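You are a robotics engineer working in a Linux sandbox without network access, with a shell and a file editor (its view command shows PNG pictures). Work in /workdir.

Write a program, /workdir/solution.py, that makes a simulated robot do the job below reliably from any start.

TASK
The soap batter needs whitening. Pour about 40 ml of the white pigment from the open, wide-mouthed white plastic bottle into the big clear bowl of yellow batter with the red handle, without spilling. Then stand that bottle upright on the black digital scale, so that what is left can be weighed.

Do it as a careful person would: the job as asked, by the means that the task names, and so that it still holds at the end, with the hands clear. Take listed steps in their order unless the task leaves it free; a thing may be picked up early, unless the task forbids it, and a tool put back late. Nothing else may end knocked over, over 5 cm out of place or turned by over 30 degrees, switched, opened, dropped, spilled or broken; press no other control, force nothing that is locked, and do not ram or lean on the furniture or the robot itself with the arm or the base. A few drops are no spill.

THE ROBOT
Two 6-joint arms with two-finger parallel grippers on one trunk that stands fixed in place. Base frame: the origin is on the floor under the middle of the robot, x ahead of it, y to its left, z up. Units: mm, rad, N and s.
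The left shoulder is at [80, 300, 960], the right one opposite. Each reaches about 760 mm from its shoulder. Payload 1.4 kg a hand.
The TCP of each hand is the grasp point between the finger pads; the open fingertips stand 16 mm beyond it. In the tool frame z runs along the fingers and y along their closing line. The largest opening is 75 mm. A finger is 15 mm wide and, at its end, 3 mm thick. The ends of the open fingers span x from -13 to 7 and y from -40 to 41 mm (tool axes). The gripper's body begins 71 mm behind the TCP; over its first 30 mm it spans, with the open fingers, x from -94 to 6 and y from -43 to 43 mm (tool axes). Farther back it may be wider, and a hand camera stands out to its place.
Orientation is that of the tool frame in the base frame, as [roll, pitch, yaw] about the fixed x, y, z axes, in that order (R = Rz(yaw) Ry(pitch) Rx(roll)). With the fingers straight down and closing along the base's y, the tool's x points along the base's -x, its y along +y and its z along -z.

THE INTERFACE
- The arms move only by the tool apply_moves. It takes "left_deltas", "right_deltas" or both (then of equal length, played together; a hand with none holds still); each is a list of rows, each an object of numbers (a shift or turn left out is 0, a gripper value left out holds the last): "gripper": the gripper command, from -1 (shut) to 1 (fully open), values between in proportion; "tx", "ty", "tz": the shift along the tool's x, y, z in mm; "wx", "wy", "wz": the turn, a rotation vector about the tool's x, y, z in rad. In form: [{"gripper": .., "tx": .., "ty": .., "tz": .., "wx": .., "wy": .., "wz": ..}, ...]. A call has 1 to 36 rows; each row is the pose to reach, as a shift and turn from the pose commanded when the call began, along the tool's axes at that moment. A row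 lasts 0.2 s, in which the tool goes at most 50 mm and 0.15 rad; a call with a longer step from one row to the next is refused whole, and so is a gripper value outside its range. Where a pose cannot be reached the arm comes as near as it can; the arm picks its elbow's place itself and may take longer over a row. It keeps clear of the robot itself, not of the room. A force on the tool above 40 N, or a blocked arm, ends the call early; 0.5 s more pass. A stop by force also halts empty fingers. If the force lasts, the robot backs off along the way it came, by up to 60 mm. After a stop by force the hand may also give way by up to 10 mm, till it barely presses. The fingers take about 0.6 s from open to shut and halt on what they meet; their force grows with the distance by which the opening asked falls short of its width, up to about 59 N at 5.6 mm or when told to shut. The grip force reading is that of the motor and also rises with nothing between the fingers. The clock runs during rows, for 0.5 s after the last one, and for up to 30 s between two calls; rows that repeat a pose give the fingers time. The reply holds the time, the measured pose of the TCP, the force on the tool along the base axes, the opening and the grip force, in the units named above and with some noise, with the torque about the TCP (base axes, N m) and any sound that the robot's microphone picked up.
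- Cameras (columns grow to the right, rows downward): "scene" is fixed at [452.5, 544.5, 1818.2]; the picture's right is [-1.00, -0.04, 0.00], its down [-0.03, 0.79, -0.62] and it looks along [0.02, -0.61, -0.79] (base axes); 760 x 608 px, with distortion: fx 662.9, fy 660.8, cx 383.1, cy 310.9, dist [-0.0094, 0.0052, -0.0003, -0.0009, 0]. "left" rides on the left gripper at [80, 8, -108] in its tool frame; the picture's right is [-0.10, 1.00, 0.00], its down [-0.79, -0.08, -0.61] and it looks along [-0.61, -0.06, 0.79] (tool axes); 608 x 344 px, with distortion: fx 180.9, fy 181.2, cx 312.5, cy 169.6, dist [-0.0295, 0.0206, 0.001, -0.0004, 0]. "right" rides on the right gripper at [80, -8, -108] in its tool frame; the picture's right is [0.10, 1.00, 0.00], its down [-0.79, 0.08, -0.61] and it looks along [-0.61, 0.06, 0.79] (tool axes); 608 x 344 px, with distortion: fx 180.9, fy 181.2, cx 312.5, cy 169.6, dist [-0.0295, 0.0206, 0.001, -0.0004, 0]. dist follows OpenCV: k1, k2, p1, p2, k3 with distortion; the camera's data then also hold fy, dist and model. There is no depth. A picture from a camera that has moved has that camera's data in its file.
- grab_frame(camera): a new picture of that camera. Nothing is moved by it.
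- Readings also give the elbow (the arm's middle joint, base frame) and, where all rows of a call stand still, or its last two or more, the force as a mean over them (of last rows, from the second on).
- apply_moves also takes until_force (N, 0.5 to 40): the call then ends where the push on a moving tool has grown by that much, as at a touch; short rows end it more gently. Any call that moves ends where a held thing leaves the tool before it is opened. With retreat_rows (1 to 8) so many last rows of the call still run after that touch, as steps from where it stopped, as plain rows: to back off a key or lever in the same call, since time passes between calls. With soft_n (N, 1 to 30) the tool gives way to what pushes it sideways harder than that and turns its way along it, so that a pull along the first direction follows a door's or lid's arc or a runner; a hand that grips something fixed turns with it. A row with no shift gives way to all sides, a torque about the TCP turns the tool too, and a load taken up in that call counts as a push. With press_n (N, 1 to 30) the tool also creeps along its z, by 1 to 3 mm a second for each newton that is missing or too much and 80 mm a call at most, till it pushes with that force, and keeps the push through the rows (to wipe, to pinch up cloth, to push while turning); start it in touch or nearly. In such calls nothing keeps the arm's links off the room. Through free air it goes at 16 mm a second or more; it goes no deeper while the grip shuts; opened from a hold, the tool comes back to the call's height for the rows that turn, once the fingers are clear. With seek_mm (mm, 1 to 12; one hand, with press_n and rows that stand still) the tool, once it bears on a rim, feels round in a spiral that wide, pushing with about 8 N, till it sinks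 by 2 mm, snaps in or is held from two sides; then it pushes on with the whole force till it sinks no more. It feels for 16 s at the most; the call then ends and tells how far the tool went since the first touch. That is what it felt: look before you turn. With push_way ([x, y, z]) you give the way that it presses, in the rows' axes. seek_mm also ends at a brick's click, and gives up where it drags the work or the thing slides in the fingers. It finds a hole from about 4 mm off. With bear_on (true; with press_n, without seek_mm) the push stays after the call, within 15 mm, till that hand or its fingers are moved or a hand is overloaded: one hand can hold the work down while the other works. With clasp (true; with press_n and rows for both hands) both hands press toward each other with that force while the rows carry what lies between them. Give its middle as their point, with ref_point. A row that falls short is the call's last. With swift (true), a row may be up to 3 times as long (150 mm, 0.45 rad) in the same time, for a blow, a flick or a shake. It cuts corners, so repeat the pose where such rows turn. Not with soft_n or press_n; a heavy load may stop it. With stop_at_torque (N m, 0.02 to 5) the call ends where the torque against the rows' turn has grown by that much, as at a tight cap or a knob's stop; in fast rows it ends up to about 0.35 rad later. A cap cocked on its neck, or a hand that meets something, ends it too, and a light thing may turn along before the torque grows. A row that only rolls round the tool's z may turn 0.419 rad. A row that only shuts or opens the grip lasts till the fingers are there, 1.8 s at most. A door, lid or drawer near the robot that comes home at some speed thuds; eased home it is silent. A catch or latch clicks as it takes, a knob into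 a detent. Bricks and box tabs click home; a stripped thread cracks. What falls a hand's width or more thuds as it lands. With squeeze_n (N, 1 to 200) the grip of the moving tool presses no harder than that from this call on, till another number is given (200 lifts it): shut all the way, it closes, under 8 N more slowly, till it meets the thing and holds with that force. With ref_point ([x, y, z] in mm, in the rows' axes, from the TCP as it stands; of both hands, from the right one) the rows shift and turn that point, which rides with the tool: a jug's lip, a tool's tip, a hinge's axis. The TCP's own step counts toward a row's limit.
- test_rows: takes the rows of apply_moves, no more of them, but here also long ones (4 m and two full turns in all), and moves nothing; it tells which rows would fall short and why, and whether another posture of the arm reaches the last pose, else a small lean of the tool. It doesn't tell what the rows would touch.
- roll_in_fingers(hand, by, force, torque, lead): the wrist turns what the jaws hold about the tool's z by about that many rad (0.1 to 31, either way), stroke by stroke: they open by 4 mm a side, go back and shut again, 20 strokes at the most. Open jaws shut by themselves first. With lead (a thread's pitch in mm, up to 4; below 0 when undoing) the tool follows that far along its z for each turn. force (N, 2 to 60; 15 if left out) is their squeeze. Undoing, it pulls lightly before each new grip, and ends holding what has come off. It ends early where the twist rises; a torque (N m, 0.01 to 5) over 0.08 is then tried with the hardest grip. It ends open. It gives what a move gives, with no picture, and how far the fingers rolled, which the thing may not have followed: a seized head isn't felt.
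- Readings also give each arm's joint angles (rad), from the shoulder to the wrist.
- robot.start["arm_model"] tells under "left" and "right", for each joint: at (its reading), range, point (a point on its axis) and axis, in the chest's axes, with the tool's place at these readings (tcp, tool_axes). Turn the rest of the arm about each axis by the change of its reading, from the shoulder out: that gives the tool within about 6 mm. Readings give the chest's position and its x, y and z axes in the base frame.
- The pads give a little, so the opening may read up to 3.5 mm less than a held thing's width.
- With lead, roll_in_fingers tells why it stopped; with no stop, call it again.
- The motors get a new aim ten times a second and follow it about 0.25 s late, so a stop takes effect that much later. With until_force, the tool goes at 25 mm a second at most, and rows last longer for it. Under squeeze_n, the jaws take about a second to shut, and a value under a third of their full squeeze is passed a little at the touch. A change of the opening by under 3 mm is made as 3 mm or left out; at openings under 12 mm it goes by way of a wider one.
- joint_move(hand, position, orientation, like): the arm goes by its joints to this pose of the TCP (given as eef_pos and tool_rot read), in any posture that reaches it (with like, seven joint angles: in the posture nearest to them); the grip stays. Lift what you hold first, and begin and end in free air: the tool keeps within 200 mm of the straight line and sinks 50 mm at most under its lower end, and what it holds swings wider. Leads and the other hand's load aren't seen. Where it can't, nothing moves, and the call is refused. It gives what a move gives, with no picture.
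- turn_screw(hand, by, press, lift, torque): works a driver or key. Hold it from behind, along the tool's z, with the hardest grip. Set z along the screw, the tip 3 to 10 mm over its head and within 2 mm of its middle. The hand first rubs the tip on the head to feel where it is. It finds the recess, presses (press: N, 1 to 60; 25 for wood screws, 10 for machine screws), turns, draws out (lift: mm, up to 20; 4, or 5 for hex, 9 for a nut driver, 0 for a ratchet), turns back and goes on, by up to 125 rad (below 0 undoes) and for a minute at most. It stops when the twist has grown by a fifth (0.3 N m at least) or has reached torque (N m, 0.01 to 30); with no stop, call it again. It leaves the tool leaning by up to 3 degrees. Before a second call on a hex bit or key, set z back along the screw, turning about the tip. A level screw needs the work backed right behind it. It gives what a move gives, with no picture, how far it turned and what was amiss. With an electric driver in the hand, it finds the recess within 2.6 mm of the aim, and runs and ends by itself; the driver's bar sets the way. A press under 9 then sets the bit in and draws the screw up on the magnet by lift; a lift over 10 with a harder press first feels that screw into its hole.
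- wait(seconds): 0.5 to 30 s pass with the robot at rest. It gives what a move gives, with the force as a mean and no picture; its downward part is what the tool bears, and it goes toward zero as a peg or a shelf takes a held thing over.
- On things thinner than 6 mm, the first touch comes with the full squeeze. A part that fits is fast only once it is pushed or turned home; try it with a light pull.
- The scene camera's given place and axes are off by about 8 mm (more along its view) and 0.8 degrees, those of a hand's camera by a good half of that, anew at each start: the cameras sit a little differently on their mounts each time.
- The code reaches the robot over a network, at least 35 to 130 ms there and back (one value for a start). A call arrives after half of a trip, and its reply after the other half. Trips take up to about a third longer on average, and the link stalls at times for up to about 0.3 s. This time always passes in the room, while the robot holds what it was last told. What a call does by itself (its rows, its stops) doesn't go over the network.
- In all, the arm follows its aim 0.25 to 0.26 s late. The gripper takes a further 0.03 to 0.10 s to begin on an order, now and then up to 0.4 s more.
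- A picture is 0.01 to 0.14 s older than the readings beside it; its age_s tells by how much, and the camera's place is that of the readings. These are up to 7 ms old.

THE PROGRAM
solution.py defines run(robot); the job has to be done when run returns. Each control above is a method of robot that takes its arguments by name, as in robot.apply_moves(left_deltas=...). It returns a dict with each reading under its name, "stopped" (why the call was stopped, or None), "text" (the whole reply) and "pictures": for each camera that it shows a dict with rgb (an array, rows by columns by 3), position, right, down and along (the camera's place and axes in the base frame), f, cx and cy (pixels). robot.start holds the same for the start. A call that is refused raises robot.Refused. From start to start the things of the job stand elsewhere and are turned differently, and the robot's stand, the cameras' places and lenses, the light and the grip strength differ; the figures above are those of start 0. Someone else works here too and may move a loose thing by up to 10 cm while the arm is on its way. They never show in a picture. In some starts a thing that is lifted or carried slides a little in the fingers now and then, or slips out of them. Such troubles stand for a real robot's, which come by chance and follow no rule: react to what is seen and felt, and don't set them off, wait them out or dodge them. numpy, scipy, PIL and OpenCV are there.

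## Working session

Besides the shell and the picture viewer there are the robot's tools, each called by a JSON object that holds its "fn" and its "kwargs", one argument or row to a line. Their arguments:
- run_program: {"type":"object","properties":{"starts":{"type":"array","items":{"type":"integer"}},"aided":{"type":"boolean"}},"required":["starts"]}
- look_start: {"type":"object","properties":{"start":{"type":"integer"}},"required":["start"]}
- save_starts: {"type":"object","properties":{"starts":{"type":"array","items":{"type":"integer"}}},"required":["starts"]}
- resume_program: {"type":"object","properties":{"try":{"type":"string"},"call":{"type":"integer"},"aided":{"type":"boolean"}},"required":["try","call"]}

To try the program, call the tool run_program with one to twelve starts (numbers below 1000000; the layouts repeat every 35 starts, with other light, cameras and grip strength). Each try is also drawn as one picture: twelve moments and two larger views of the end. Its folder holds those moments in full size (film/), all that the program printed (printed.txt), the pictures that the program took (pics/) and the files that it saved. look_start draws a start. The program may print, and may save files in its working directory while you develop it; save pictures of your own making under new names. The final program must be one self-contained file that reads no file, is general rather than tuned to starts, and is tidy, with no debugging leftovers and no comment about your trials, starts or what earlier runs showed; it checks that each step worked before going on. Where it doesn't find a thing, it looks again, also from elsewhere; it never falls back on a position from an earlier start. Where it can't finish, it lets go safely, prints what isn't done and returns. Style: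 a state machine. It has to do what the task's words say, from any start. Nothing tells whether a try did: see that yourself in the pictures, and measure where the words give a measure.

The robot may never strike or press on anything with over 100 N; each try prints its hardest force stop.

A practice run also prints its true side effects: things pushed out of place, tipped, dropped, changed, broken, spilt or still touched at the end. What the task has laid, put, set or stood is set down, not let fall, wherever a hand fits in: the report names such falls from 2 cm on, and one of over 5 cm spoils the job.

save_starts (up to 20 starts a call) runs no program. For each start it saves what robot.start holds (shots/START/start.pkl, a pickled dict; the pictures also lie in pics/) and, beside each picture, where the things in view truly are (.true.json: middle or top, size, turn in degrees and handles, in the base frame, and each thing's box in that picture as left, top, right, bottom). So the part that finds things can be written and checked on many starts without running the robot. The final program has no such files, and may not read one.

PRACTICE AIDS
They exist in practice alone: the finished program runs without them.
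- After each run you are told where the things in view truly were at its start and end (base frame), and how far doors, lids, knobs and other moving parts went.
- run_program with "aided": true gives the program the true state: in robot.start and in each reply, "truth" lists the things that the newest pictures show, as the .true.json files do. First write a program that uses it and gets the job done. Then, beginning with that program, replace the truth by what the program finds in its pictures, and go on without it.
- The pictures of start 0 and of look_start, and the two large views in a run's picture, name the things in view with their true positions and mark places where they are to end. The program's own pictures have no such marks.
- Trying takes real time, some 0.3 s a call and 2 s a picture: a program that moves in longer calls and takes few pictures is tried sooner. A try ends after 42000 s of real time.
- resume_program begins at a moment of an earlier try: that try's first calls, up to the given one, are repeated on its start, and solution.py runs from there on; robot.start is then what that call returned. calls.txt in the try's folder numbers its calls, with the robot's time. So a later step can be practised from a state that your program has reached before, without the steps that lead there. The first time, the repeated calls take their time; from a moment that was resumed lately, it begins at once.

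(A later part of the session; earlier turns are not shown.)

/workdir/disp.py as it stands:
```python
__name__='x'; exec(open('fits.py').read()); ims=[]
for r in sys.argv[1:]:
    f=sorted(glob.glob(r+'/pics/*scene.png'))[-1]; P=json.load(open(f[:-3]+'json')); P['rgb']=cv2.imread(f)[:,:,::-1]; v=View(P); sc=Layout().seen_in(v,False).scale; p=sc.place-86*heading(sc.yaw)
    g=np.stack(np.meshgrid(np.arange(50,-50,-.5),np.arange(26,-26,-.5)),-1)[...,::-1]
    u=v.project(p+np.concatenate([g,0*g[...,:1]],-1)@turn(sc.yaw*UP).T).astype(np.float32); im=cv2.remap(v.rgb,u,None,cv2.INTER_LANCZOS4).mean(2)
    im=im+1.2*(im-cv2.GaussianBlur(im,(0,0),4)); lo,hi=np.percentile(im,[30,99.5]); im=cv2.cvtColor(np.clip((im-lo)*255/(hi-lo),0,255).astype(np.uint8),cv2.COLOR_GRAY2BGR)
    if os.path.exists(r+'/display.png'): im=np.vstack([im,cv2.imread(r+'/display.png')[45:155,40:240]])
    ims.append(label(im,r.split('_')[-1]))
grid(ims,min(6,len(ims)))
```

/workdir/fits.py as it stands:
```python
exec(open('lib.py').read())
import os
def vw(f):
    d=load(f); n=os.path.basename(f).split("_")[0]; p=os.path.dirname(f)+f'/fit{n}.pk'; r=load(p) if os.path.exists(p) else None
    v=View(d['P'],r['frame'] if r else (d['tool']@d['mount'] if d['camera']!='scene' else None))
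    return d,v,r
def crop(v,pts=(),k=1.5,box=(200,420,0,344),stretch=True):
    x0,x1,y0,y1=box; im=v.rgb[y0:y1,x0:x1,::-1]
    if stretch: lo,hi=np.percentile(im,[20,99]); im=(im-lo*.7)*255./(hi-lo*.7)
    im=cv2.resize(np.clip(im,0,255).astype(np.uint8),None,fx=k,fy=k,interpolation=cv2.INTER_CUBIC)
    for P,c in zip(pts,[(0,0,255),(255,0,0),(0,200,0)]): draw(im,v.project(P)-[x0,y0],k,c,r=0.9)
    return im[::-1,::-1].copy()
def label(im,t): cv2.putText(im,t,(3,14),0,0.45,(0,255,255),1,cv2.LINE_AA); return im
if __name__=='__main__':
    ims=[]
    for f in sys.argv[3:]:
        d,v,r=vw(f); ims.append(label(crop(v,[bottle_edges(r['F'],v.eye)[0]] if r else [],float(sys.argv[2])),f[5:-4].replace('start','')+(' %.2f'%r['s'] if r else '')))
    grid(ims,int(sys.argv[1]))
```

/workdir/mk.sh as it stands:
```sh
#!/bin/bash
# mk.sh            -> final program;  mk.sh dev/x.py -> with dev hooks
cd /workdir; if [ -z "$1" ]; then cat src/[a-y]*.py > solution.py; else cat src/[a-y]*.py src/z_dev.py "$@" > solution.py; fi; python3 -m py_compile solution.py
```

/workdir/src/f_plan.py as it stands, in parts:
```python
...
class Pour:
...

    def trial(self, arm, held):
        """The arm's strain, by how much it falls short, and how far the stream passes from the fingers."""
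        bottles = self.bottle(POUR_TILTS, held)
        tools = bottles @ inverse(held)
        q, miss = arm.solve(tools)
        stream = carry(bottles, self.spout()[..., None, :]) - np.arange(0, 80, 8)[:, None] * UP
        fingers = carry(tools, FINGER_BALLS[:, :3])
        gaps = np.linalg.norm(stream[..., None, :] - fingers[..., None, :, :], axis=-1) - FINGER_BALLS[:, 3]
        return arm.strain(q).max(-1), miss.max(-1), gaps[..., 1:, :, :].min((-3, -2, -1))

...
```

{"fn": "run_program", "kwargs": {
  "starts": [83,84,85,86,87,88,89,105,106,107,108,109],
  "aided": false
}}

```text
start 83: the program ran to its end; ended at 121 s after 64 calls; force stops 0; side effects: none; picture: runs/028_start83/film.png
truly, at the start (base frame, mm): titanium dioxide bottle middle [441.0, -8.0, 975.0], turned -2.0 degrees; batter bowl middle [605.0, -242.0, 965.0], turned 76.0 degrees; digital scale pan top [568.0, 130.0, 918.0], turned -90.0 degrees; digital scale tare button middle [464.0, 75.0, 919.0], slid to -0.0 (shut 0.0, open 2.0); digital scale middle [550.0, 130.0, 909.0], turned -90.0 degrees; nozzle cap middle [550.0, -500.0, 926.0], turned -90.0 degrees
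truly, at the end (base frame, mm): titanium dioxide bottle middle [570.0, 125.0, 993.0], turned 9.0 degrees; batter bowl middle [605.0, -242.0, 965.0], turned 76.0 degrees; digital scale pan top [568.0, 130.0, 918.0], turned -90.0 degrees; digital scale tare button middle [464.0, 75.0, 919.0], slid to -0.0 (shut 0.0, open 2.0); digital scale middle [550.0, 130.0, 909.0], turned -90.0 degrees
truly, parts that move: digital scale tare button slides from 0 (shut) to 2 (open) mm: -0 at the start, -0 to -0 on the way, -0 at the end
About 39 ml of pigment have been poured.
The bottle stands on the scale.

start 84: the program ran to its end; ended at 165 s after 90 calls; force stops 0; side effects: none; picture: runs/028_start84/film.png
truly, at the start (base frame, mm): titanium dioxide bottle middle [600.0, -60.0, 975.0], turned -90.0 degrees; batter bowl middle [681.0, -291.0, 965.0], turned 107.0 degrees; digital scale pan top [618.0, 80.0, 918.0], turned -90.0 degrees; digital scale tare button middle [514.0, 25.0, 919.0], slid to -0.0 (shut 0.0, open 2.0); digital scale middle [600.0, 80.0, 909.0], turned -90.0 degrees; nozzle cap middle [600.0, -550.0, 926.0], turned -90.0 degrees
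truly, at the end (base frame, mm): titanium dioxide bottle middle [597.0, 75.0, 993.0], turned -72.0 degrees; batter bowl middle [681.0, -291.0, 965.0], turned 107.0 degrees; digital scale pan top [618.0, 80.0, 918.0], turned -90.0 degrees; digital scale tare button middle [514.0, 25.0, 919.0], slid to -0.0 (shut 0.0, open 2.0); digital scale middle [600.0, 80.0, 909.0], turned -90.0 degrees
truly, parts that move: digital scale tare button slides from 0 (shut) to 2 (open) mm: -0 at the start, -0 to -0 on the way, -0 at the end
About 38 ml of pigment have been poured.
The bottle stands on the scale.

start 85: the program ran to its end; ended at 165 s after 91 calls; force stops 0; side effects: none; picture: runs/028_start85/film.png
truly, at the start (base frame, mm): titanium dioxide bottle middle [600.0, -10.0, 975.0], turned -90.0 degrees; batter bowl middle [637.0, -247.0, 965.0], turned 5.0 degrees; digital scale pan top [618.0, 130.0, 918.0], turned -90.0 degrees; digital scale tare button middle [514.0, 75.0, 919.0], slid to -0.0 (shut 0.0, open 2.0); digital scale middle [600.0, 130.0, 909.0], turned -90.0 degrees; nozzle cap middle [600.0, -500.0, 926.0], turned -90.0 degrees
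truly, at the end (base frame, mm): titanium dioxide bottle middle [616.0, 130.0, 993.0], turned -81.0 degrees; batter bowl middle [637.0, -247.0, 965.0], turned 4.0 degrees; digital scale pan top [618.0, 130.0, 918.0], turned -90.0 degrees; digital scale tare button middle [514.0, 75.0, 919.0], slid to -0.0 (shut 0.0, open 2.0); digital scale middle [600.0, 130.0, 909.0], turned -90.0 degrees
truly, parts that move: digital scale tare button slides from 0 (shut) to 2 (open) mm: -0 at the start, -0 to -0 on the way, -0 at the end
About 38 ml of pigment have been poured.
The bottle stands on the scale.

start 86: the program ran to its end; ended at 226 s after 129 calls; force stops 0; side effects: none; picture: runs/028_start86/film.png
truly, at the start (base frame, mm): titanium dioxide bottle middle [550.0, 90.0, 975.0], turned -90.0 degrees; batter bowl middle [606.0, -191.0, 965.0], turned -19.0 degrees; digital scale pan top [568.0, 230.0, 918.0], turned -90.0 degrees; digital scale tare button middle [464.0, 175.0, 919.0], slid to -0.0 (shut 0.0, open 2.0); digital scale middle [550.0, 230.0, 909.0], turned -90.0 degrees; nozzle cap middle [550.0, -400.0, 926.0], turned -90.0 degrees
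truly, at the end (base frame, mm): titanium dioxide bottle middle [576.0, 226.0, 993.0], turned -80.0 degrees; batter bowl middle [606.0, -191.0, 965.0], turned -19.0 degrees; digital scale tare button middle [464.0, 175.0, 919.0], slid to -0.0 (shut 0.0, open 2.0); digital scale middle [550.0, 230.0, 909.0], turned -90.0 degrees
truly, parts that move: digital scale tare button slides from 0 (shut) to 2 (open) mm: -0 at the start, -0 to -0 on the way, -0 at the end
About 38 ml of pigment have been poured.
The bottle stands on the scale.

start 87: the program ran to its end; ended at 158 s after 90 calls; force stops 0; side effects: none; picture: runs/028_start87/film.png
truly, at the start (base frame, mm): titanium dioxide bottle middle [472.0, 33.0, 975.0], turned -33.0 degrees; batter bowl middle [617.0, -193.0, 965.0], turned -87.0 degrees; digital scale pan top [568.0, 180.0, 918.0], turned -90.0 degrees; digital scale tare button middle [464.0, 125.0, 919.0], slid to -0.0 (shut 0.0, open 2.0); digital scale middle [550.0, 180.0, 909.0], turned -90.0 degrees; nozzle cap middle [550.0, -450.0, 926.0], turned -90.0 degrees
truly, at the end (base frame, mm): titanium dioxide bottle middle [562.0, 174.0, 993.0], turned -30.0 degrees; batter bowl middle [617.0, -193.0, 965.0], turned -88.0 degrees; digital scale pan top [568.0, 180.0, 918.0], turned -90.0 degrees; digital scale tare button middle [464.0, 125.0, 919.0], slid to -0.0 (shut 0.0, open 2.0); digital scale middle [550.0, 180.0, 909.0], turned -90.0 degrees
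truly, parts that move: digital scale tare button slides from 0 (shut) to 2 (open) mm: -0 at the start, -0 to -0 on the way, -0 at the end
About 41 ml of pigment have been poured.
The bottle stands on the scale.

start 88: the program ran to its end; ended at 216 s after 120 calls; force stops 0; side effects: none; picture: runs/028_start88/film.png
truly, at the start (base frame, mm): titanium dioxide bottle middle [550.0, 90.0, 975.0], turned -90.0 degrees; batter bowl middle [649.0, -119.0, 965.0], turned 95.0 degrees; digital scale pan top [568.0, 230.0, 918.0], turned -90.0 degrees; digital scale tare button middle [464.0, 175.0, 919.0], slid to -0.0 (shut 0.0, open 2.0); digital scale middle [550.0, 230.0, 909.0], turned -90.0 degrees; nozzle cap middle [550.0, -400.0, 926.0], turned -90.0 degrees
truly, at the end (base frame, mm): titanium dioxide bottle middle [577.0, 223.0, 993.0], turned -72.0 degrees; batter bowl middle [649.0, -119.0, 965.0], turned 95.0 degrees; digital scale tare button middle [464.0, 175.0, 919.0], slid to -0.0 (shut 0.0, open 2.0); digital scale middle [550.0, 230.0, 909.0], turned -90.0 degrees
truly, parts that move: digital scale tare button slides from 0 (shut) to 2 (open) mm: -0 at the start, -0 to -0 on the way, -0 at the end
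About 38 ml of pigment have been poured.
The bottle stands on the scale.

start 89: the program ran to its end; ended at 155 s after 88 calls; force stops 0; side effects: none; picture: runs/028_start89/film.png
truly, at the start (base frame, mm): titanium dioxide bottle middle [550.0, -10.0, 975.0], turned -90.0 degrees; batter bowl middle [611.0, -213.0, 965.0], turned 86.0 degrees; digital scale pan top [568.0, 130.0, 918.0], turned -90.0 degrees; digital scale tare button middle [464.0, 75.0, 919.0], slid to -0.0 (shut 0.0, open 2.0); digital scale middle [550.0, 130.0, 909.0], turned -90.0 degrees; nozzle cap middle [550.0, -500.0, 926.0], turned -90.0 degrees
truly, at the end (base frame, mm): titanium dioxide bottle middle [553.0, 118.0, 993.0], turned -28.0 degrees; batter bowl middle [611.0, -213.0, 965.0], turned 86.0 degrees; digital scale pan top [568.0, 130.0, 918.0], turned -90.0 degrees; digital scale tare button middle [464.0, 75.0, 919.0], slid to -0.0 (shut 0.0, open 2.0); digital scale middle [550.0, 130.0, 909.0], turned -90.0 degrees
truly, parts that move: digital scale tare button slides from 0 (shut) to 2 (open) mm: -0 at the start, -0 to -0 on the way, -0 at the end
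About 38 ml of pigment have been poured.
The bottle stands on the scale.

start 105: the program ran to its end; ended at 221 s after 134 calls; force stops 0; side effects: none; picture: runs/028_start105/film.png
truly, at the start (base frame, mm): titanium dioxide bottle middle [618.0, 43.0, 975.0], turned 89.0 degrees; batter bowl middle [556.0, -149.0, 965.0], turned -174.0 degrees; digital scale pan top [618.0, 180.0, 918.0], turned -90.0 degrees; digital scale tare button middle [514.0, 125.0, 919.0], slid to -0.0 (shut 0.0, open 2.0); digital scale middle [600.0, 180.0, 909.0], turned -90.0 degrees; nozzle cap middle [600.0, -450.0, 926.0], turned -90.0 degrees
truly, at the end (base frame, mm): titanium dioxide bottle middle [623.0, 164.0, 993.0], turned 125.0 degrees; batter bowl middle [556.0, -149.0, 965.0], turned -174.0 degrees; digital scale pan top [618.0, 180.0, 918.0], turned -90.0 degrees; digital scale tare button middle [514.0, 125.0, 919.0], slid to -0.0 (shut 0.0, open 2.0); digital scale middle [600.0, 180.0, 909.0], turned -90.0 degrees
truly, parts that move: digital scale tare button slides from 0 (shut) to 2 (open) mm: -0 at the start, -0 to -0 on the way, -0 at the end
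About 41 ml of pigment have been poured.
The bottle stands on the scale.

start 106: the program ran to its end; ended at 373 s after 212 calls; force stops 0; side effects: none; picture: runs/028_start106/film.png
truly, at the start (base frame, mm): titanium dioxide bottle middle [550.0, -10.0, 975.0], turned -90.0 degrees; batter bowl middle [535.0, -229.0, 965.0], turned 158.0 degrees; digital scale pan top [568.0, 130.0, 918.0], turned -90.0 degrees; digital scale tare button middle [464.0, 75.0, 919.0], slid to -0.0 (shut 0.0, open 2.0); digital scale middle [550.0, 130.0, 909.0], turned -90.0 degrees; nozzle cap middle [550.0, -500.0, 926.0], turned -90.0 degrees
truly, at the end (base frame, mm): titanium dioxide bottle middle [575.0, 119.0, 993.0], turned -7.0 degrees; batter bowl middle [535.0, -229.0, 965.0], turned 158.0 degrees; digital scale pan top [568.0, 130.0, 918.0], turned -90.0 degrees; digital scale tare button middle [464.0, 75.0, 919.0], slid to -0.0 (shut 0.0, open 2.0); digital scale middle [550.0, 130.0, 909.0], turned -90.0 degrees
truly, parts that move: digital scale tare button slides from 0 (shut) to 2 (open) mm: -0 at the start, -0 to -0 on the way, -0 at the end
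Trouble: the right hand was stopped: stopped in row 8 (right hand): the held thing left the tool; the commanded pose is now the measured one.
Trouble: the right hand was stopped: stopped in row 10 (right hand): the held thing left the tool; the commanded pose is now the measured one.
About 39 ml of pigment have been poured.
The bottle stands on the scale.

start 107: the program ran to its end; ended at 161 s after 92 calls; force stops 0; side effects: none; picture: runs/028_start107/film.png
truly, at the start (base frame, mm): titanium dioxide bottle middle [470.0, 35.0, 975.0], turned 59.0 degrees; batter bowl middle [581.0, -203.0, 965.0], turned -70.0 degrees; digital scale pan top [568.0, 180.0, 918.0], turned -90.0 degrees; digital scale tare button middle [464.0, 125.0, 919.0], slid to -0.0 (shut 0.0, open 2.0); digital scale middle [550.0, 180.0, 909.0], turned -90.0 degrees; nozzle cap middle [550.0, -450.0, 926.0], turned -90.0 degrees
truly, at the end (base frame, mm): titanium dioxide bottle middle [571.0, 182.0, 993.0], turned 69.0 degrees; batter bowl middle [581.0, -203.0, 965.0], turned -71.0 degrees; digital scale pan top [568.0, 180.0, 918.0], turned -90.0 degrees; digital scale tare button middle [464.0, 125.0, 919.0], slid to -0.0 (shut 0.0, open 2.0); digital scale middle [550.0, 180.0, 909.0], turned -90.0 degrees
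truly, parts that move: digital scale tare button slides from 0 (shut) to 2 (open) mm: -0 at the start, -0 to -0 on the way, -0 at the end
About 39 ml of pigment have been poured.
The bottle stands on the scale.

start 108: the program ran to its end; ended at 155 s after 90 calls; force stops 0; side effects: none; picture: runs/028_start108/film.png
truly, at the start (base frame, mm): titanium dioxide bottle middle [689.0, -103.0, 975.0], turned 86.0 degrees; batter bowl middle [715.0, -299.0, 965.0], turned 92.0 degrees; digital scale pan top [618.0, 80.0, 918.0], turned -90.0 degrees; digital scale tare button middle [514.0, 25.0, 919.0], slid to -0.0 (shut 0.0, open 2.0); digital scale middle [600.0, 80.0, 909.0], turned -90.0 degrees; nozzle cap middle [600.0, -550.0, 926.0], turned -90.0 degrees
truly, at the end (base frame, mm): titanium dioxide bottle middle [601.0, 85.0, 993.0], turned 142.0 degrees; batter bowl middle [715.0, -299.0, 965.0], turned 92.0 degrees; digital scale pan top [618.0, 80.0, 918.0], turned -90.0 degrees; digital scale tare button middle [514.0, 25.0, 919.0], slid to -0.0 (shut 0.0, open 2.0); digital scale middle [600.0, 80.0, 909.0], turned -90.0 degrees
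truly, parts that move: digital scale tare button slides from 0 (shut) to 2 (open) mm: -0 at the start, -0 to -0 on the way, -0 at the end
About 38 ml of pigment have been poured.
The bottle stands on the scale.

start 109: the program ran to its end; ended at 160 s after 93 calls; force stops 0; side effects: none; picture: runs/028_start109/film.png
truly, at the start (base frame, mm): titanium dioxide bottle middle [550.0, -60.0, 975.0], turned -90.0 degrees; batter bowl middle [602.0, -313.0, 965.0], turned 108.0 degrees; digital scale pan top [568.0, 80.0, 918.0], turned -90.0 degrees; digital scale tare button middle [464.0, 25.0, 919.0], slid to -0.0 (shut 0.0, open 2.0); nozzle cap middle [550.0, -550.0, 926.0], turned -90.0 degrees; digital scale middle [550.0, 80.0, 909.0], turned -90.0 degrees
truly, at the end (base frame, mm): titanium dioxide bottle middle [573.0, 91.0, 993.0], turned -65.0 degrees; batter bowl middle [602.0, -313.0, 965.0], turned 108.0 degrees; digital scale pan top [568.0, 80.0, 918.0], turned -90.0 degrees; digital scale tare button middle [464.0, 25.0, 919.0], slid to -0.0 (shut 0.0, open 2.0); digital scale middle [550.0, 80.0, 909.0], turned -90.0 degrees
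truly, parts that move: digital scale tare button slides from 0 (shut) to 2 (open) mm: -0 at the start, -0 to -0 on the way, -0 at the end
About 39 ml of pigment have been poured.
The bottle stands on the scale.
```

```bash
cd /workdir; for r in runs/028_*; do echo "$r $(grep -E '^LEVEL' $r/log.txt | awk '{printf "%s ", $2}')"; done; grep -E '^(PICK|PLAN|LEVEL|STATE (after|give_up|lift|release))' runs/028_start106/log.txt | cut -c1-170; python3 disp.py runs/028_* && echo ok
```

```text
runs/028_start105 253.5 217.5 212.7 
runs/028_start106 255.0 222.4 225.2 220.2 213.2 210.8 
runs/028_start107 255.1 237.4 218.9 216.4 
runs/028_start108 252.7 220.7 217.0 214.4 
runs/028_start109 257.1 227.4 222.4 218.5 
runs/028_start83 250.6 211.9 
runs/028_start84 253.6 253.2 216.6 214.9 
runs/028_start85 256.7 228.5 220.8 218.4 
runs/028_start86 256.3 222.2 219.5 218.4 
runs/028_start87 257.4 228.9 223.4 216.8 
runs/028_start88 255.6 219.0 217.9 
runs/028_start89 258.3 225.6 222.5 220.3 
PICK right pitch 22 h 75 offset [  8.4 -19.1   5.5] skew [1.7 2.3 0. ]
STATE lift t=35
PLAN pitch 24 tcp [-0.9  0.2 75.5] side -58 cost 0.0
LEVEL 255.0 poured 0.0 (portion 0.0, predicted 0.0) extra 9.0 gaugebias 0.2 pitch 24
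LEVEL 222.4 poured 32.6 (portion 32.6, predicted 24.8) extra 9.0 gaugebias 1.0 pitch 29
LEVEL 225.2 poured 29.8 (portion -2.9, predicted 6.1) extra 9.0 gaugebias 0.4 pitch 42
PLAN pitch 44 tcp [ 0.5  0.2 83.6] Stand(place=array([444., -48., 900.]), yaw=np.float64(0.5365892748617023), cost=np.float64(5.055494880524003))
STATE release t=135
PICK right pitch 22 h 75 offset [  3.2 -15.7   2.2] skew [1.8 0.3 0. ]
STATE lift t=181
STATE after t=185 the right hand was stopped: stopped in row 8 (right hand): the held thing left the tool; the commanded pose is now the measured one
PICK right pitch 22 h 75 offset [ 10.1 -12.5   7. ] skew [0.8 2.1 0. ]
STATE lift t=220
STATE after t=225 the right hand was stopped: stopped in row 10 (right hand): the held thing left the tool; the commanded pose is now the measured one
PICK right pitch 22 h 75 offset [ 12.1 -13.1   6.9] skew [0.6 2.5 0. ]
STATE lift t=260
PLAN pitch 24 tcp [ 1.1 -0.3 76.4] side 58 cost 0.0
LEVEL 220.2 poured 29.8 (portion 5.1, predicted 0.0) extra 9.0 gaugebias -0.3 pitch 24
LEVEL 213.2 poured 36.7 (portion 6.9, predicted 8.5) extra 7.4 gaugebias -0.1 pitch 24
LEVEL 210.8 poured 39.1 (portion 2.4, predicted 3.5) extra 6.3 gaugebias -0.2 pitch 24
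PLAN pitch 24 tcp [ 1.   0.1 76.7] Stand(place=array([573.9,  98.4, 918. ]), yaw=np.float64(0.6859909195754408), cost=np.float64(0.015952929827525403))
STATE release t=347
ok
```

View /workdir/pics/m.png

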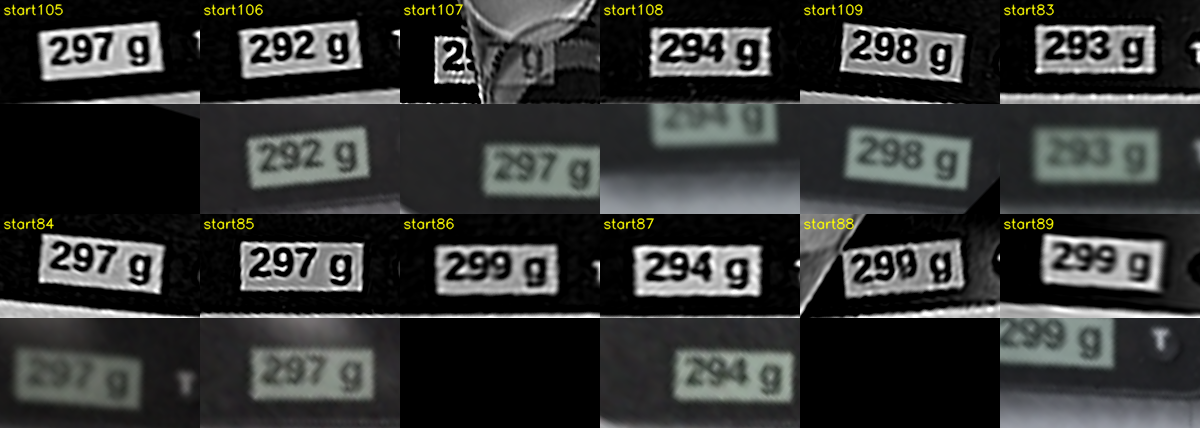

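```bash
cd /workdir && grep -E '^(LEVEL|POUR|   gauge|   fit.*(measure|carry)|pour)' runs/028_start84/log.txt | cut -c1-170
```

```text
   fit 8 carry 0.43 [-0.8  0.9 -0.3] [ 0.5 -1.6  0. ]
   fit 10 measure 0.41 [-4.2 -0.6 -4.9] [-0.9 -4.8 -0. ]
   gauge 10 V 253.7 tilt 28.1 read 30.1 q 0.67
   fit 11 measure 0.38 [ 0. -0.  2.] [0.  0.3 0. ]
   gauge 11 V 252.7 tilt 38.7 read 39.3 q 0.60
   fit 12 measure 0.36 [0.1 0.1 1.7] [ 0.2 -0.1  0. ]
   gauge 12 V 253.4 tilt 44.8 read 44.9 q 0.66
   fit 13 measure 0.37 [0.  0.1 1.5] [ 0.1 -0.4  0. ]
   gauge 13 V 258.2 tilt 51.1 read 52.0 q 0.35
   fit 14 measure 0.37 [0.2 0.1 1.7] [ 0.   0.1 -0. ]
   gauge 14 V 254.6 tilt 46.9 read 49.3 q 0.69
LEVEL 253.6 poured 0.0 (portion 0.0, predicted 0.0) extra 9.0 gaugebias -1.3 pitch 24
   fit 15 carry 0.41 [0.  0.1 0.1] [ 0.1 -0.4  0. ]
   fit 17 measure 0.37 [ 0.1 -0.1 -0. ] [-0.1  0.1  0. ]
   gauge 17 V 253.7 tilt 30.0 read 31.2 q 0.72
   fit 18 measure 0.35 [-0.1 -0.1  2.3] [-0.1  0.8 -0. ]
   gauge 18 V 252.7 tilt 37.3 read 38.4 q 0.68
   fit 19 measure 0.39 [0.3 0.  1.8] [0.1 0.3 0. ]
   gauge 19 V 253.6 tilt 44.1 read 45.1 q 0.67
   fit 20 measure 0.37 [-0.2  0.   0.1] [-0.   0.3 -0. ]
   gauge 20 V 252.8 tilt 50.1 read 51.4 q 0.67
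LEVEL 253.2 poured 0.0 (portion 0.4, predicted 0.0) extra 9.0 gaugebias -1.2 pitch 25
pour.tilt_to 9 t=79.8 [ 606.3 -391.5 1100.5] dp [ 2.2 -0.5 -7.2] dR [0.6 0.7 0.2] dq [  4 -29 -14 -34  44 -26] F [-3.4 -0.5 -5.3] op 63.0  
pour.tilt_to 7 t=81.8 [ 607.1 -391.  1095.3] dp [ 2.9 -0.1 -4.8] dR [0.5 0.4 0.4] dq [  3 -29  -8 -29  47 -23] F [10.9  2.3  1.2] op 63.0  
POUR want 25.0 head 41.4 pause 3.90 tilt 74.5 extra 9.0
   fit 22 measure 0.41 [ 0.2 -0.1 -0.3] [-0.  -0.1  0. ]
   gauge 22 V 217.5 tilt 30.8 read 32.6 q 0.65
   fit 23 measure 0.37 [ 0.1 -0.1 -0.1] [-0.   0.3  0. ]
   gauge 23 V 217.1 tilt 36.4 read 38.1 q 0.62
   fit 24 measure 0.37 [ 0.2 -0.1  2.1] [-0.1  1.6 -0. ]
   gauge 24 V 216.3 tilt 43.9 read 45.2 q 0.59
   fit 25 measure 0.35 [-0.1 -0.1  2.1] [-0.  1. -0.]
   gauge 25 V 215.5 tilt 50.4 read 51.0 q 0.49
LEVEL 216.6 poured 36.6 (portion 36.6, predicted 25.3) extra 20.3 gaugebias -1.3 pitch 25
pour.tilt_to 10 t=101.1 [ 605.6 -391.7 1099.2] dp [ 1.5 -0.6 -6. ] dR [0.3 0.8 0.2] dq [  3 -28 -12 -36  41 -24] F [-5.3 -2.6 -7.2] op 63.0  
pour.tilt_to 5 t=102.8 [ 606.6 -391.1 1095.3] dp [ 2.4 -0.2 -5. ] dR [0.4 0.3 0.3] dq [  3 -25 -17 -22  45 -23] F [5.1 0.2 0. ] op 63.0  
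POUR want 3.4 head 12.3 pause 0.00 tilt 74.3 extra 20.3
   fit 27 measure 0.35 [ 0.2 -0.   1.7] [0.  0.8 0. ]
   gauge 27 V 214.4 tilt 31.7 read 32.6 q 0.69
   fit 28 measure 0.41 [ 0.2 -0.  -0.2] [-0. -0.  0.]
   gauge 28 V 215.2 tilt 38.1 read 38.2 q 0.66
   fit 29 measure 0.36 [ 0.4 -0.   1.7] [0.2 0.3 0. ]
   gauge 29 V 216.0 tilt 43.6 read 45.2 q 0.59
   fit 30 measure 0.33 [ 0. -0.  2.] [0.  0.8 0. ]
   gauge 30 V 213.9 tilt 50.9 read 51.6 q 0.56
LEVEL 214.9 poured 38.3 (portion 1.7, predicted 2.6) extra 19.4 gaugebias -0.8 pitch 25
   fit 31 carry 0.44 [ 1.6  0.2 -3.8] [-0.1 -4.7  0. ]
```

```bash
cd /workdir && sed -i 's/def trial(/def appraise(/; s/\.trial(/.appraise(/' src/f_plan.py && ./mk.sh && grep -cE 'pickle|dev hooks|trial|truth' solution.py; awk 'length>120' solution.py | wc -l; tail -12 solution.py; md5sum solution.py; cp solution.py final_a.py
```

```text
0
0
        return self.set_down


def run(robot):
    job = Job(robot)
    state = job.survey
    while state:
        try:
            state = state()
        except (Trouble, robot.Refused, ValueError) as trouble:
            state = job.after(trouble)
    job.report()
06364cee81becafa01a291bb6e553ec5  solution.py
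```

{"fn": "run_program", "kwargs": {
  "starts": [20,21,22,23,24,25,26,27,28,29],
  "aided": false
}}

```text
start 20: the program ran to its end; ended at 296 s after 149 calls; force stops 0; side effects: spilled 6 ml or g; something was spilt; picture: runs/029_start20/film.png
truly, at the start (base frame, mm): titanium dioxide bottle middle [550.0, 40.0, 975.0], turned -90.0 degrees; batter bowl middle [590.0, -238.0, 965.0], turned -158.0 degrees; digital scale pan top [568.0, 180.0, 918.0], turned -90.0 degrees; digital scale tare button middle [464.0, 125.0, 919.0], slid to -0.0 (shut 0.0, open 2.0); digital scale middle [550.0, 180.0, 909.0], turned -90.0 degrees; nozzle cap middle [550.0, -450.0, 926.0], turned -90.0 degrees
truly, at the end (base frame, mm): titanium dioxide bottle middle [556.0, 175.0, 993.0], turned -60.0 degrees; batter bowl middle [590.0, -238.0, 965.0], turned -158.0 degrees; digital scale pan top [568.0, 180.0, 918.0], turned -90.0 degrees
truly, parts that move: digital scale tare button slides from 0 (shut) to 2 (open) mm: -0 at the start, -0 to -0 on the way, -0 at the end
Trouble: the right hand was stopped: stopped in row 8 (right hand): the held thing left the tool; the commanded pose is now the measured one.
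Trouble: the right hand was stopped: stopped in row 16 (right hand): the held thing left the tool; the commanded pose is now the measured one.
Trouble: the right hand was stopped: stopped in row 9 (right hand): the held thing left the tool; the commanded pose is now the measured one.
About 40 ml of pigment have been poured.
The bottle stands on the scale.

start 21: the program ran to its end; ended at 224 s after 129 calls; force stops 0; side effects: none; picture: runs/029_start21/film.png
truly, at the start (base frame, mm): titanium dioxide bottle middle [547.0, 40.0, 975.0], turned -74.0 degrees; batter bowl middle [600.0, -203.0, 965.0], turned -159.0 degrees; digital scale pan top [618.0, 180.0, 918.0], turned -90.0 degrees; digital scale tare button middle [514.0, 125.0, 919.0], slid to -0.0 (shut 0.0, open 2.0); digital scale middle [600.0, 180.0, 909.0], turned -90.0 degrees; nozzle cap middle [600.0, -450.0, 926.0], turned -90.0 degrees
truly, at the end (base frame, mm): titanium dioxide bottle middle [624.0, 173.0, 993.0], turned -62.0 degrees; batter bowl middle [600.0, -203.0, 965.0], turned -159.0 degrees; digital scale pan top [618.0, 180.0, 918.0], turned -90.0 degrees
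truly, parts that move: digital scale tare button slides from 0 (shut) to 2 (open) mm: -0 at the start, -0 to -0 on the way, -0 at the end
About 41 ml of pigment have been poured.
The bottle stands on the scale.

start 22: the program ran to its end; ended at 182 s after 108 calls; force stops 0; side effects: none; picture: runs/029_start22/film.png
truly, at the start (base frame, mm): titanium dioxide bottle middle [550.0, -60.0, 975.0], turned -90.0 degrees; batter bowl middle [553.0, -286.0, 965.0], turned 24.0 degrees; digital scale pan top [568.0, 80.0, 918.0], turned -90.0 degrees; digital scale tare button middle [464.0, 25.0, 919.0], slid to -0.0 (shut 0.0, open 2.0); nozzle cap middle [550.0, -550.0, 926.0], turned -90.0 degrees; digital scale middle [550.0, 80.0, 909.0], turned -90.0 degrees
truly, at the end (base frame, mm): titanium dioxide bottle middle [571.0, 68.0, 993.0], turned -71.0 degrees; batter bowl middle [553.0, -286.0, 965.0], turned 24.0 degrees; nozzle cap middle [550.0, -550.0, 926.0], turned -90.0 degrees
truly, parts that move: digital scale tare button slides from 0 (shut) to 2 (open) mm: -0 at the start, -0 to -0 on the way, -0 at the end
About 45 ml of pigment have been poured.
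The bottle stands on the scale.

start 23: the program ran to its end; ended at 151 s after 87 calls; force stops 0; side effects: none; picture: runs/029_start23/film.png
truly, at the start (base frame, mm): titanium dioxide bottle middle [550.0, -10.0, 975.0], turned -90.0 degrees; batter bowl middle [550.0, -246.0, 965.0], turned 121.0 degrees; digital scale pan top [568.0, 130.0, 918.0], turned -90.0 degrees; digital scale tare button middle [464.0, 75.0, 919.0], slid to -0.0 (shut 0.0, open 2.0); digital scale middle [550.0, 130.0, 909.0], turned -90.0 degrees; nozzle cap middle [550.0, -500.0, 926.0], turned -90.0 degrees
truly, at the end (base frame, mm): titanium dioxide bottle middle [574.0, 132.0, 993.0], turned -66.0 degrees; batter bowl middle [550.0, -246.0, 965.0], turned 120.0 degrees; nozzle cap middle [550.0, -500.0, 926.0], turned -90.0 degrees
truly, parts that move: digital scale tare button slides from 0 (shut) to 2 (open) mm: -0 at the start, -0 to -0 on the way, -0 at the end
About 39 ml of pigment have been poured.
The bottle stands on the scale.

start 24: the program ran to its end; ended at 242 s after 137 calls; force stops 0; side effects: none; picture: runs/029_start24/film.png
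truly, at the start (base frame, mm): titanium dioxide bottle middle [474.0, 0.0, 975.0], turned 102.0 degrees; batter bowl middle [671.0, -110.0, 965.0], turned 0.0 degrees; digital scale pan top [618.0, 180.0, 918.0], turned -90.0 degrees; digital scale tare button middle [514.0, 125.0, 919.0], slid to -0.0 (shut 0.0, open 2.0); digital scale middle [600.0, 180.0, 909.0], turned -90.0 degrees; nozzle cap middle [600.0, -450.0, 926.0], turned -90.0 degrees
truly, at the end (base frame, mm): titanium dioxide bottle middle [613.0, 183.0, 993.0], turned 135.0 degrees; batter bowl middle [671.0, -110.0, 965.0], turned 0.0 degrees; digital scale pan top [618.0, 180.0, 918.0], turned -90.0 degrees
truly, parts that move: digital scale tare button slides from 0 (shut) to 2 (open) mm: -0 at the start, -0 to -0 on the way, -0 at the end
Trouble: the left hand was stopped: stopped in row 9 (left hand): the held thing left the tool; the commanded pose is now the measured one.
About 39 ml of pigment have been poured.
The bottle stands on the scale.

start 25: the program ran to its end; ended at 137 s after 76 calls; force stops 0; side effects: none; picture: runs/029_start25/film.png
truly, at the start (base frame, mm): titanium dioxide bottle middle [602.0, -3.0, 975.0], turned 94.0 degrees; batter bowl middle [615.0, -209.0, 965.0], turned -5.0 degrees; digital scale pan top [568.0, 180.0, 918.0], turned -90.0 degrees; digital scale tare button middle [464.0, 125.0, 919.0], slid to -0.0 (shut 0.0, open 2.0); digital scale middle [550.0, 180.0, 909.0], turned -90.0 degrees; nozzle cap middle [550.0, -450.0, 926.0], turned -90.0 degrees
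truly, at the end (base frame, mm): titanium dioxide bottle middle [572.0, 167.0, 993.0], turned 131.0 degrees; batter bowl middle [615.0, -209.0, 965.0], turned -5.0 degrees
truly, parts that move: digital scale tare button slides from 0 (shut) to 2 (open) mm: -0 at the start, -0 to -0 on the way, -0 at the end
About 39 ml of pigment have been poured.
The bottle stands on the scale.

start 26: the program ran to its end; ended at 188 s after 105 calls; force stops 0; side effects: none; picture: runs/029_start26/film.png
truly, at the start (base frame, mm): titanium dioxide bottle middle [509.0, 60.0, 975.0], turned 37.0 degrees; batter bowl middle [596.0, -150.0, 965.0], turned 169.0 degrees; digital scale pan top [568.0, 230.0, 918.0], turned -90.0 degrees; digital scale tare button middle [464.0, 175.0, 919.0], slid to -0.0 (shut 0.0, open 2.0); digital scale middle [550.0, 230.0, 909.0], turned -90.0 degrees; nozzle cap middle [550.0, -400.0, 926.0], turned -90.0 degrees
truly, at the end (base frame, mm): titanium dioxide bottle middle [579.0, 222.0, 993.0], turned 60.0 degrees; batter bowl middle [596.0, -150.0, 965.0], turned 169.0 degrees; digital scale pan top [568.0, 230.0, 918.0], turned -90.0 degrees
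truly, parts that move: digital scale tare button slides from 0 (shut) to 2 (open) mm: -0 at the start, -0 to -0 on the way, -0 at the end
About 38 ml of pigment have been poured.
The bottle stands on the scale.

start 27: the program ran to its end; ended at 152 s after 87 calls; force stops 0; side effects: none; picture: runs/029_start27/film.png
truly, at the start (base frame, mm): titanium dioxide bottle middle [482.0, -31.0, 975.0], turned -14.0 degrees; batter bowl middle [573.0, -251.0, 965.0], turned -80.0 degrees; digital scale pan top [568.0, 130.0, 918.0], turned -90.0 degrees; digital scale tare button middle [464.0, 75.0, 919.0], slid to -0.0 (shut 0.0, open 2.0); digital scale middle [550.0, 130.0, 909.0], turned -90.0 degrees; nozzle cap middle [550.0, -500.0, 926.0], turned -90.0 degrees
truly, at the end (base frame, mm): titanium dioxide bottle middle [574.0, 135.0, 993.0], turned 14.0 degrees; batter bowl middle [573.0, -251.0, 965.0], turned -80.0 degrees; digital scale pan top [568.0, 130.0, 918.0], turned -90.0 degrees; nozzle cap middle [550.0, -500.0, 926.0], turned -90.0 degrees
truly, parts that move: digital scale tare button slides from 0 (shut) to 2 (open) mm: -0 at the start, -0 to -0 on the way, -0 at the end
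About 38 ml of pigment have been poured.
The bottle stands on the scale.

start 28: the program ran to its end; ended at 249 s after 138 calls; force stops 0; side effects: none; picture: runs/029_start28/film.png
truly, at the start (base frame, mm): titanium dioxide bottle middle [509.0, 79.0, 975.0], turned 97.0 degrees; batter bowl middle [538.0, -162.0, 965.0], turned -74.0 degrees; digital scale pan top [568.0, 230.0, 918.0], turned -90.0 degrees; digital scale tare button middle [464.0, 175.0, 919.0], slid to -0.0 (shut 0.0, open 2.0); digital scale middle [550.0, 230.0, 909.0], turned -90.0 degrees; nozzle cap middle [550.0, -400.0, 926.0], turned -90.0 degrees
truly, at the end (base frame, mm): titanium dioxide bottle middle [561.0, 209.0, 993.0], turned 94.0 degrees; batter bowl middle [538.0, -162.0, 965.0], turned -74.0 degrees; digital scale pan top [568.0, 230.0, 918.0], turned -90.0 degrees
truly, parts that move: digital scale tare button slides from 0 (shut) to 2 (open) mm: -0 at the start, -0 to -0 on the way, -0 at the end
Trouble: the bottle seems to have been moved.
About 52 ml of pigment have been poured.
Not done: pouring 40 ml.
The bottle stands on the scale.

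start 29: the program ran to its end; ended at 180 s after 97 calls; force stops 0; side effects: none; picture: runs/029_start29/film.png
truly, at the start (base frame, mm): titanium dioxide bottle middle [581.0, -50.0, 975.0], turned -90.0 degrees; batter bowl middle [596.0, -237.0, 965.0], turned 6.0 degrees; digital scale pan top [568.0, 130.0, 918.0], turned -90.0 degrees; digital scale tare button middle [464.0, 75.0, 919.0], slid to -0.0 (shut 0.0, open 2.0); digital scale middle [550.0, 130.0, 909.0], turned -90.0 degrees; nozzle cap middle [550.0, -500.0, 926.0], turned -90.0 degrees
truly, at the end (base frame, mm): titanium dioxide bottle middle [571.0, 119.0, 993.0], turned -26.0 degrees; batter bowl middle [596.0, -237.0, 965.0], turned 6.0 degrees
truly, parts that move: digital scale tare button slides from 0 (shut) to 2 (open) mm: -0 at the start, -0 to -0 on the way, -0 at the end
About 39 ml of pigment have been poured.
The bottle stands on the scale.
```

```bash
cd /workdir; python3 disp.py runs/029_* && echo ok; cat runs/029_start20/calls.txt | tr '\n' ';' | cut -c1-4500; echo; ls runs/029_start20 runs/029_start20/film; ls runs/029_start20/pics | grep png | tr '\n' ' '
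```

```text
ok
1 0.1 s grab_frame;2 8.2 s apply_moves;3 13.4 s apply_moves;4 13.5 s grab_frame;5 22.9 s apply_moves;6 23.1 s grab_frame;7 24.4 s grab_frame;8 29.2 s apply_moves;9 29.3 s grab_frame;10 30.7 s grab_frame;11 32.8 s apply_moves;12 32.9 s grab_frame;13 34.6 s apply_moves;14 35.6 s apply_moves;15 35.7 s grab_frame;16 38.6 s apply_moves;17 39.6 s apply_moves;18 40.6 s apply_moves;19 42.5 s apply_moves;20 44.1 s apply_moves;21 46.5 s apply_moves;22 48.5 s apply_moves;23 53.1 s apply_moves;24 57.7 s apply_moves;25 57.8 s grab_frame;26 65.7 s apply_moves;27 65.8 s grab_frame;28 67.3 s grab_frame;29 72.1 s apply_moves;30 72.2 s grab_frame;31 73.6 s grab_frame;32 75.7 s apply_moves;33 75.8 s grab_frame;34 77.5 s apply_moves;35 78.6 s apply_moves;36 78.7 s grab_frame;37 81.6 s apply_moves;38 82.6 s apply_moves;39 84.5 s apply_moves;40 86.1 s apply_moves;41 90.3 s apply_moves;42 92.5 s apply_moves;43 99.7 s apply_moves;44 99.9 s grab_frame;45 107.7 s apply_moves;46 107.8 s grab_frame;47 109.2 s grab_frame;48 114.2 s apply_moves;49 114.3 s grab_frame;50 115.6 s grab_frame;51 117.4 s apply_moves;52 117.5 s grab_frame;53 119.4 s apply_moves;54 120.4 s apply_moves;55 120.6 s grab_frame;56 123.6 s apply_moves;57 125.4 s apply_moves;58 127.0 s apply_moves;59 129.8 s apply_moves;60 131.8 s apply_moves;61 136.6 s apply_moves;62 141.5 s apply_moves;63 141.6 s grab_frame;64 149.7 s apply_moves;65 149.8 s grab_frame;66 151.1 s grab_frame;67 156.2 s apply_moves;68 156.3 s grab_frame;69 157.6 s grab_frame;70 159.8 s apply_moves;71 159.9 s grab_frame;72 161.7 s apply_moves;73 162.7 s apply_moves;74 162.8 s grab_frame;75 165.7 s apply_moves;76 166.8 s apply_moves;77 168.7 s apply_moves;78 170.5 s apply_moves;79 174.3 s apply_moves;80 174.4 s grab_frame;81 175.1 s grab_frame;82 180.8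 s apply_moves;83 183.2 s apply_moves;84 183.3 s grab_frame;85 185.3 s apply_moves;86 185.5 s grab_frame;87 187.5 s apply_moves;88 187.6 s grab_frame;89 189.8 s apply_moves;90 189.9 s grab_frame;91 190.8 s grab_frame;92 194.0 s apply_moves;93 196.4 s apply_moves;94 200.4 s wait;95 204.0 s apply_moves;96 204.1 s grab_frame;97 206.4 s apply_moves;98 206.5 s grab_frame;99 208.9 s apply_moves;100 209.0 s grab_frame;101 211.3 s apply_moves;102 211.4 s grab_frame;103 212.5 s grab_frame;104 216.2 s apply_moves;105 218.2 s apply_moves;106 219.3 s wait;107 223.1 s apply_moves;108 223.2 s grab_frame;109 225.5 s apply_moves;110 225.6 s grab_frame;111 227.8 s apply_moves;112 227.9 s grab_frame;113 230.2 s apply_moves;114 230.3 s grab_frame;115 231.4 s grab_frame;116 235.2 s apply_moves;117 237.3 s apply_moves;118 241.1 s apply_moves;119 241.2 s grab_frame;120 243.5 s apply_moves;121 243.6 s grab_frame;122 246.6 s apply_moves;123 246.7 s grab_frame;124 249.0 s apply_moves;125 249.1 s grab_frame;126 251.1 s apply_moves;127 251.2 s grab_frame;128 256.4 s apply_moves;129 256.6 s grab_frame;130 257.3 s grab_frame;131 263.5 s apply_moves;132 263.6 s grab_frame;133 264.8 s grab_frame;134 268.3 s apply_moves;135 269.6 s apply_moves;136 270.8 s apply_moves;137 272.0 s apply_moves;138 273.2 s apply_moves;139 274.5 s apply_moves;140 275.7 s apply_moves;141 276.9 s apply_moves;142 278.1 s apply_moves;143 279.8 s apply_moves;144 281.6 s apply_moves;145 285.0 s apply_moves;146 285.1 s grab_frame;147 290.8 s apply_moves;148 295.6 s apply_moves;149 295.7 s grab_frame;

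runs/029_start20:
calls.txt
film
film.png
pics
printed.txt
solution.py

runs/029_start20/film:
00_0s.png
01_14s.png
02_29s.png
03_66s.png
04_78s.png
05_100s.png
06_114s.png
07_142s.png
08_166s.png
09_226s.png
10_264s.png
11_296s.png
000_left.png 000_right.png 000_scene.png 001_scene.png 006_scene.png 009_scene.png 010_right.png 013_scene.png 014_right.png 016_right.png 020_right.png 033_scene.png 036_scene.png 037_right.png 040_scene.png 041_right.png 043_right.png 047_right.png 058_scene.png 061_scene.png 062_right.png 065_scene.png 066_right.png 068_right.png 072_right.png 082_scene.png 085_scene.png 086_right.png 088_scene.png 089_right.png 091_right.png 094_right.png 101_right.png 102_scene.png 105_right.png 108_right.png 110_right.png 112_right.png 113_scene.png 119_right.png 121_right.png 123_right.png 125_right.png 126_scene.png 131_right.png 134_right.png 136_right.png 138_right.png 139_scene.png 143_right.png 145_right.png 148_right.png 150_right.png 152_right.png 154_right.png 155_scene.png 157_scene.png 158_right.png 172_right.png 176_scene.png 
```

View /workdir/runs/029_start20/film.png

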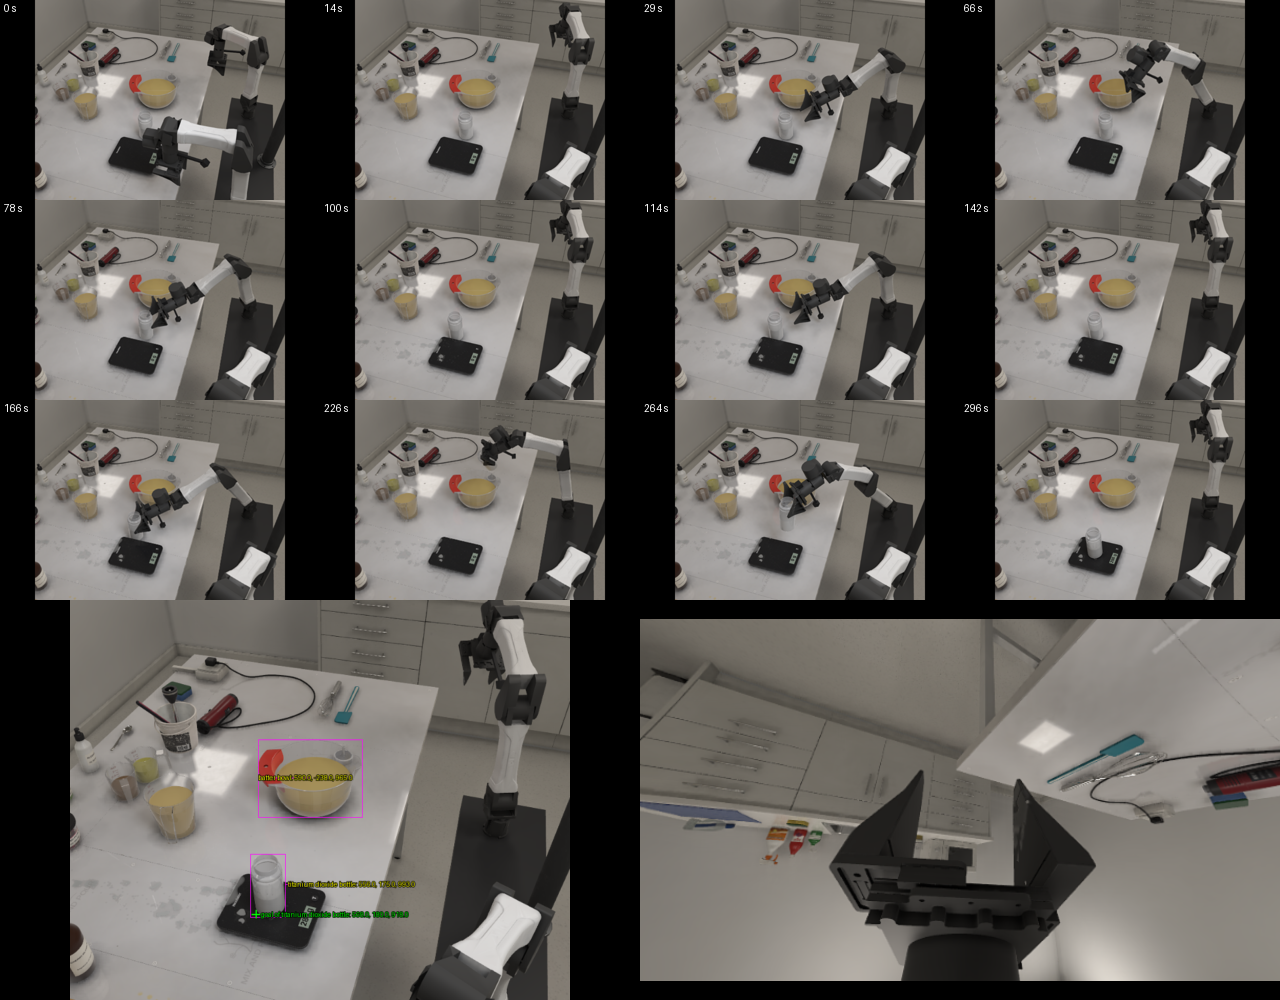

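```bash
cd /workdir && cp pics/m.png pics/d029.png && cat > solution.py <<'E'
def run(robot):
    print(robot.start["text"][:900])
E
```

```text
(no output)
```

{"fn": "resume_program", "kwargs": {
  "try": "029_start20",
  "call": 41,
  "aided": true
}}

```text
start 20: the program ran to its end; ended at 90 s after 0 calls; force stops 0; side effects: spilled 6 ml or g; white bottle was dropped, not set down; something was spilt; picture: runs/030_start20/film.png
truly, at the start (base frame, mm): titanium dioxide bottle middle [550.0, 40.0, 975.0], turned -90.0 degrees; batter bowl middle [590.0, -238.0, 965.0], turned -158.0 degrees; digital scale pan top [568.0, 180.0, 918.0], turned -90.0 degrees; digital scale tare button middle [464.0, 125.0, 919.0], slid to -0.0 (shut 0.0, open 2.0); digital scale middle [550.0, 180.0, 909.0], turned -90.0 degrees; nozzle cap middle [550.0, -450.0, 926.0], turned -90.0 degrees
truly, at the end (base frame, mm): titanium dioxide bottle middle [595.0, 62.0, 975.0], turned -78.0 degrees; batter bowl middle [590.0, -238.0, 965.0], turned -158.0 degrees; digital scale pan top [568.0, 180.0, 918.0], turned -90.0 degrees; digital scale tare button middle [464.0, 125.0, 919.0], slid to -0.0 (shut 0.0, open 2.0); digital scale middle [550.0, 180.0, 909.0], turned -90.0 degrees; large measuring jug middle [901.0, -9.0, 967.0], turned -66.0 degrees
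truly, parts that move: digital scale tare button slides from 0 (shut) to 2 (open) mm: -0 at the start, -0 to -0 on the way, -0 at the end
time_s: 90.3
left_eef_pos: [174.7, 615.9, 1134.2]
left_tool_rot: [3.135, 0.513, -1.927]
left_wrist_force: [0.7, -0.1, -0.4]
left_moment: [0.0, 0.01, 0.02]
left_opening: 74.9
left_finger_force: 0.0
left_joint angles: [-1.22, 0.106, 0.0, 1.105, 1.417, 1.574, -0.003]
left_elbow: [77.0, 345.1, 1221.9]
right_eef_pos: [552.0, 46.2, 1188.7]
right_tool_rot: [2.915, 1.388, -2.749]
right_wrist_force: [-0.8, 0.3, 0.3]
right_moment: [0.02, 0.03, 0.01]
right_opening: 0.0
right_finger_force: 42.1
right_joint angles: [0.606, 0.44, 0.0, 1.066, 0.244, 1.555, 0.038]
right_elbow: [168.8, -224.9, 1199.1]
right joints allow a turn about the tool's z of: [1.92, -2.094]
chest position: [0.0, 0.1, 959.8]
chest axes: [[1.0, 0.0, 0.0], [0.0, 1.0, 0.0], [0.0, 0.0, 1.0]]
heard: thud
stopped in row 16 (right hand): the held thing left the tool; the commanded pose is now the measured one
```

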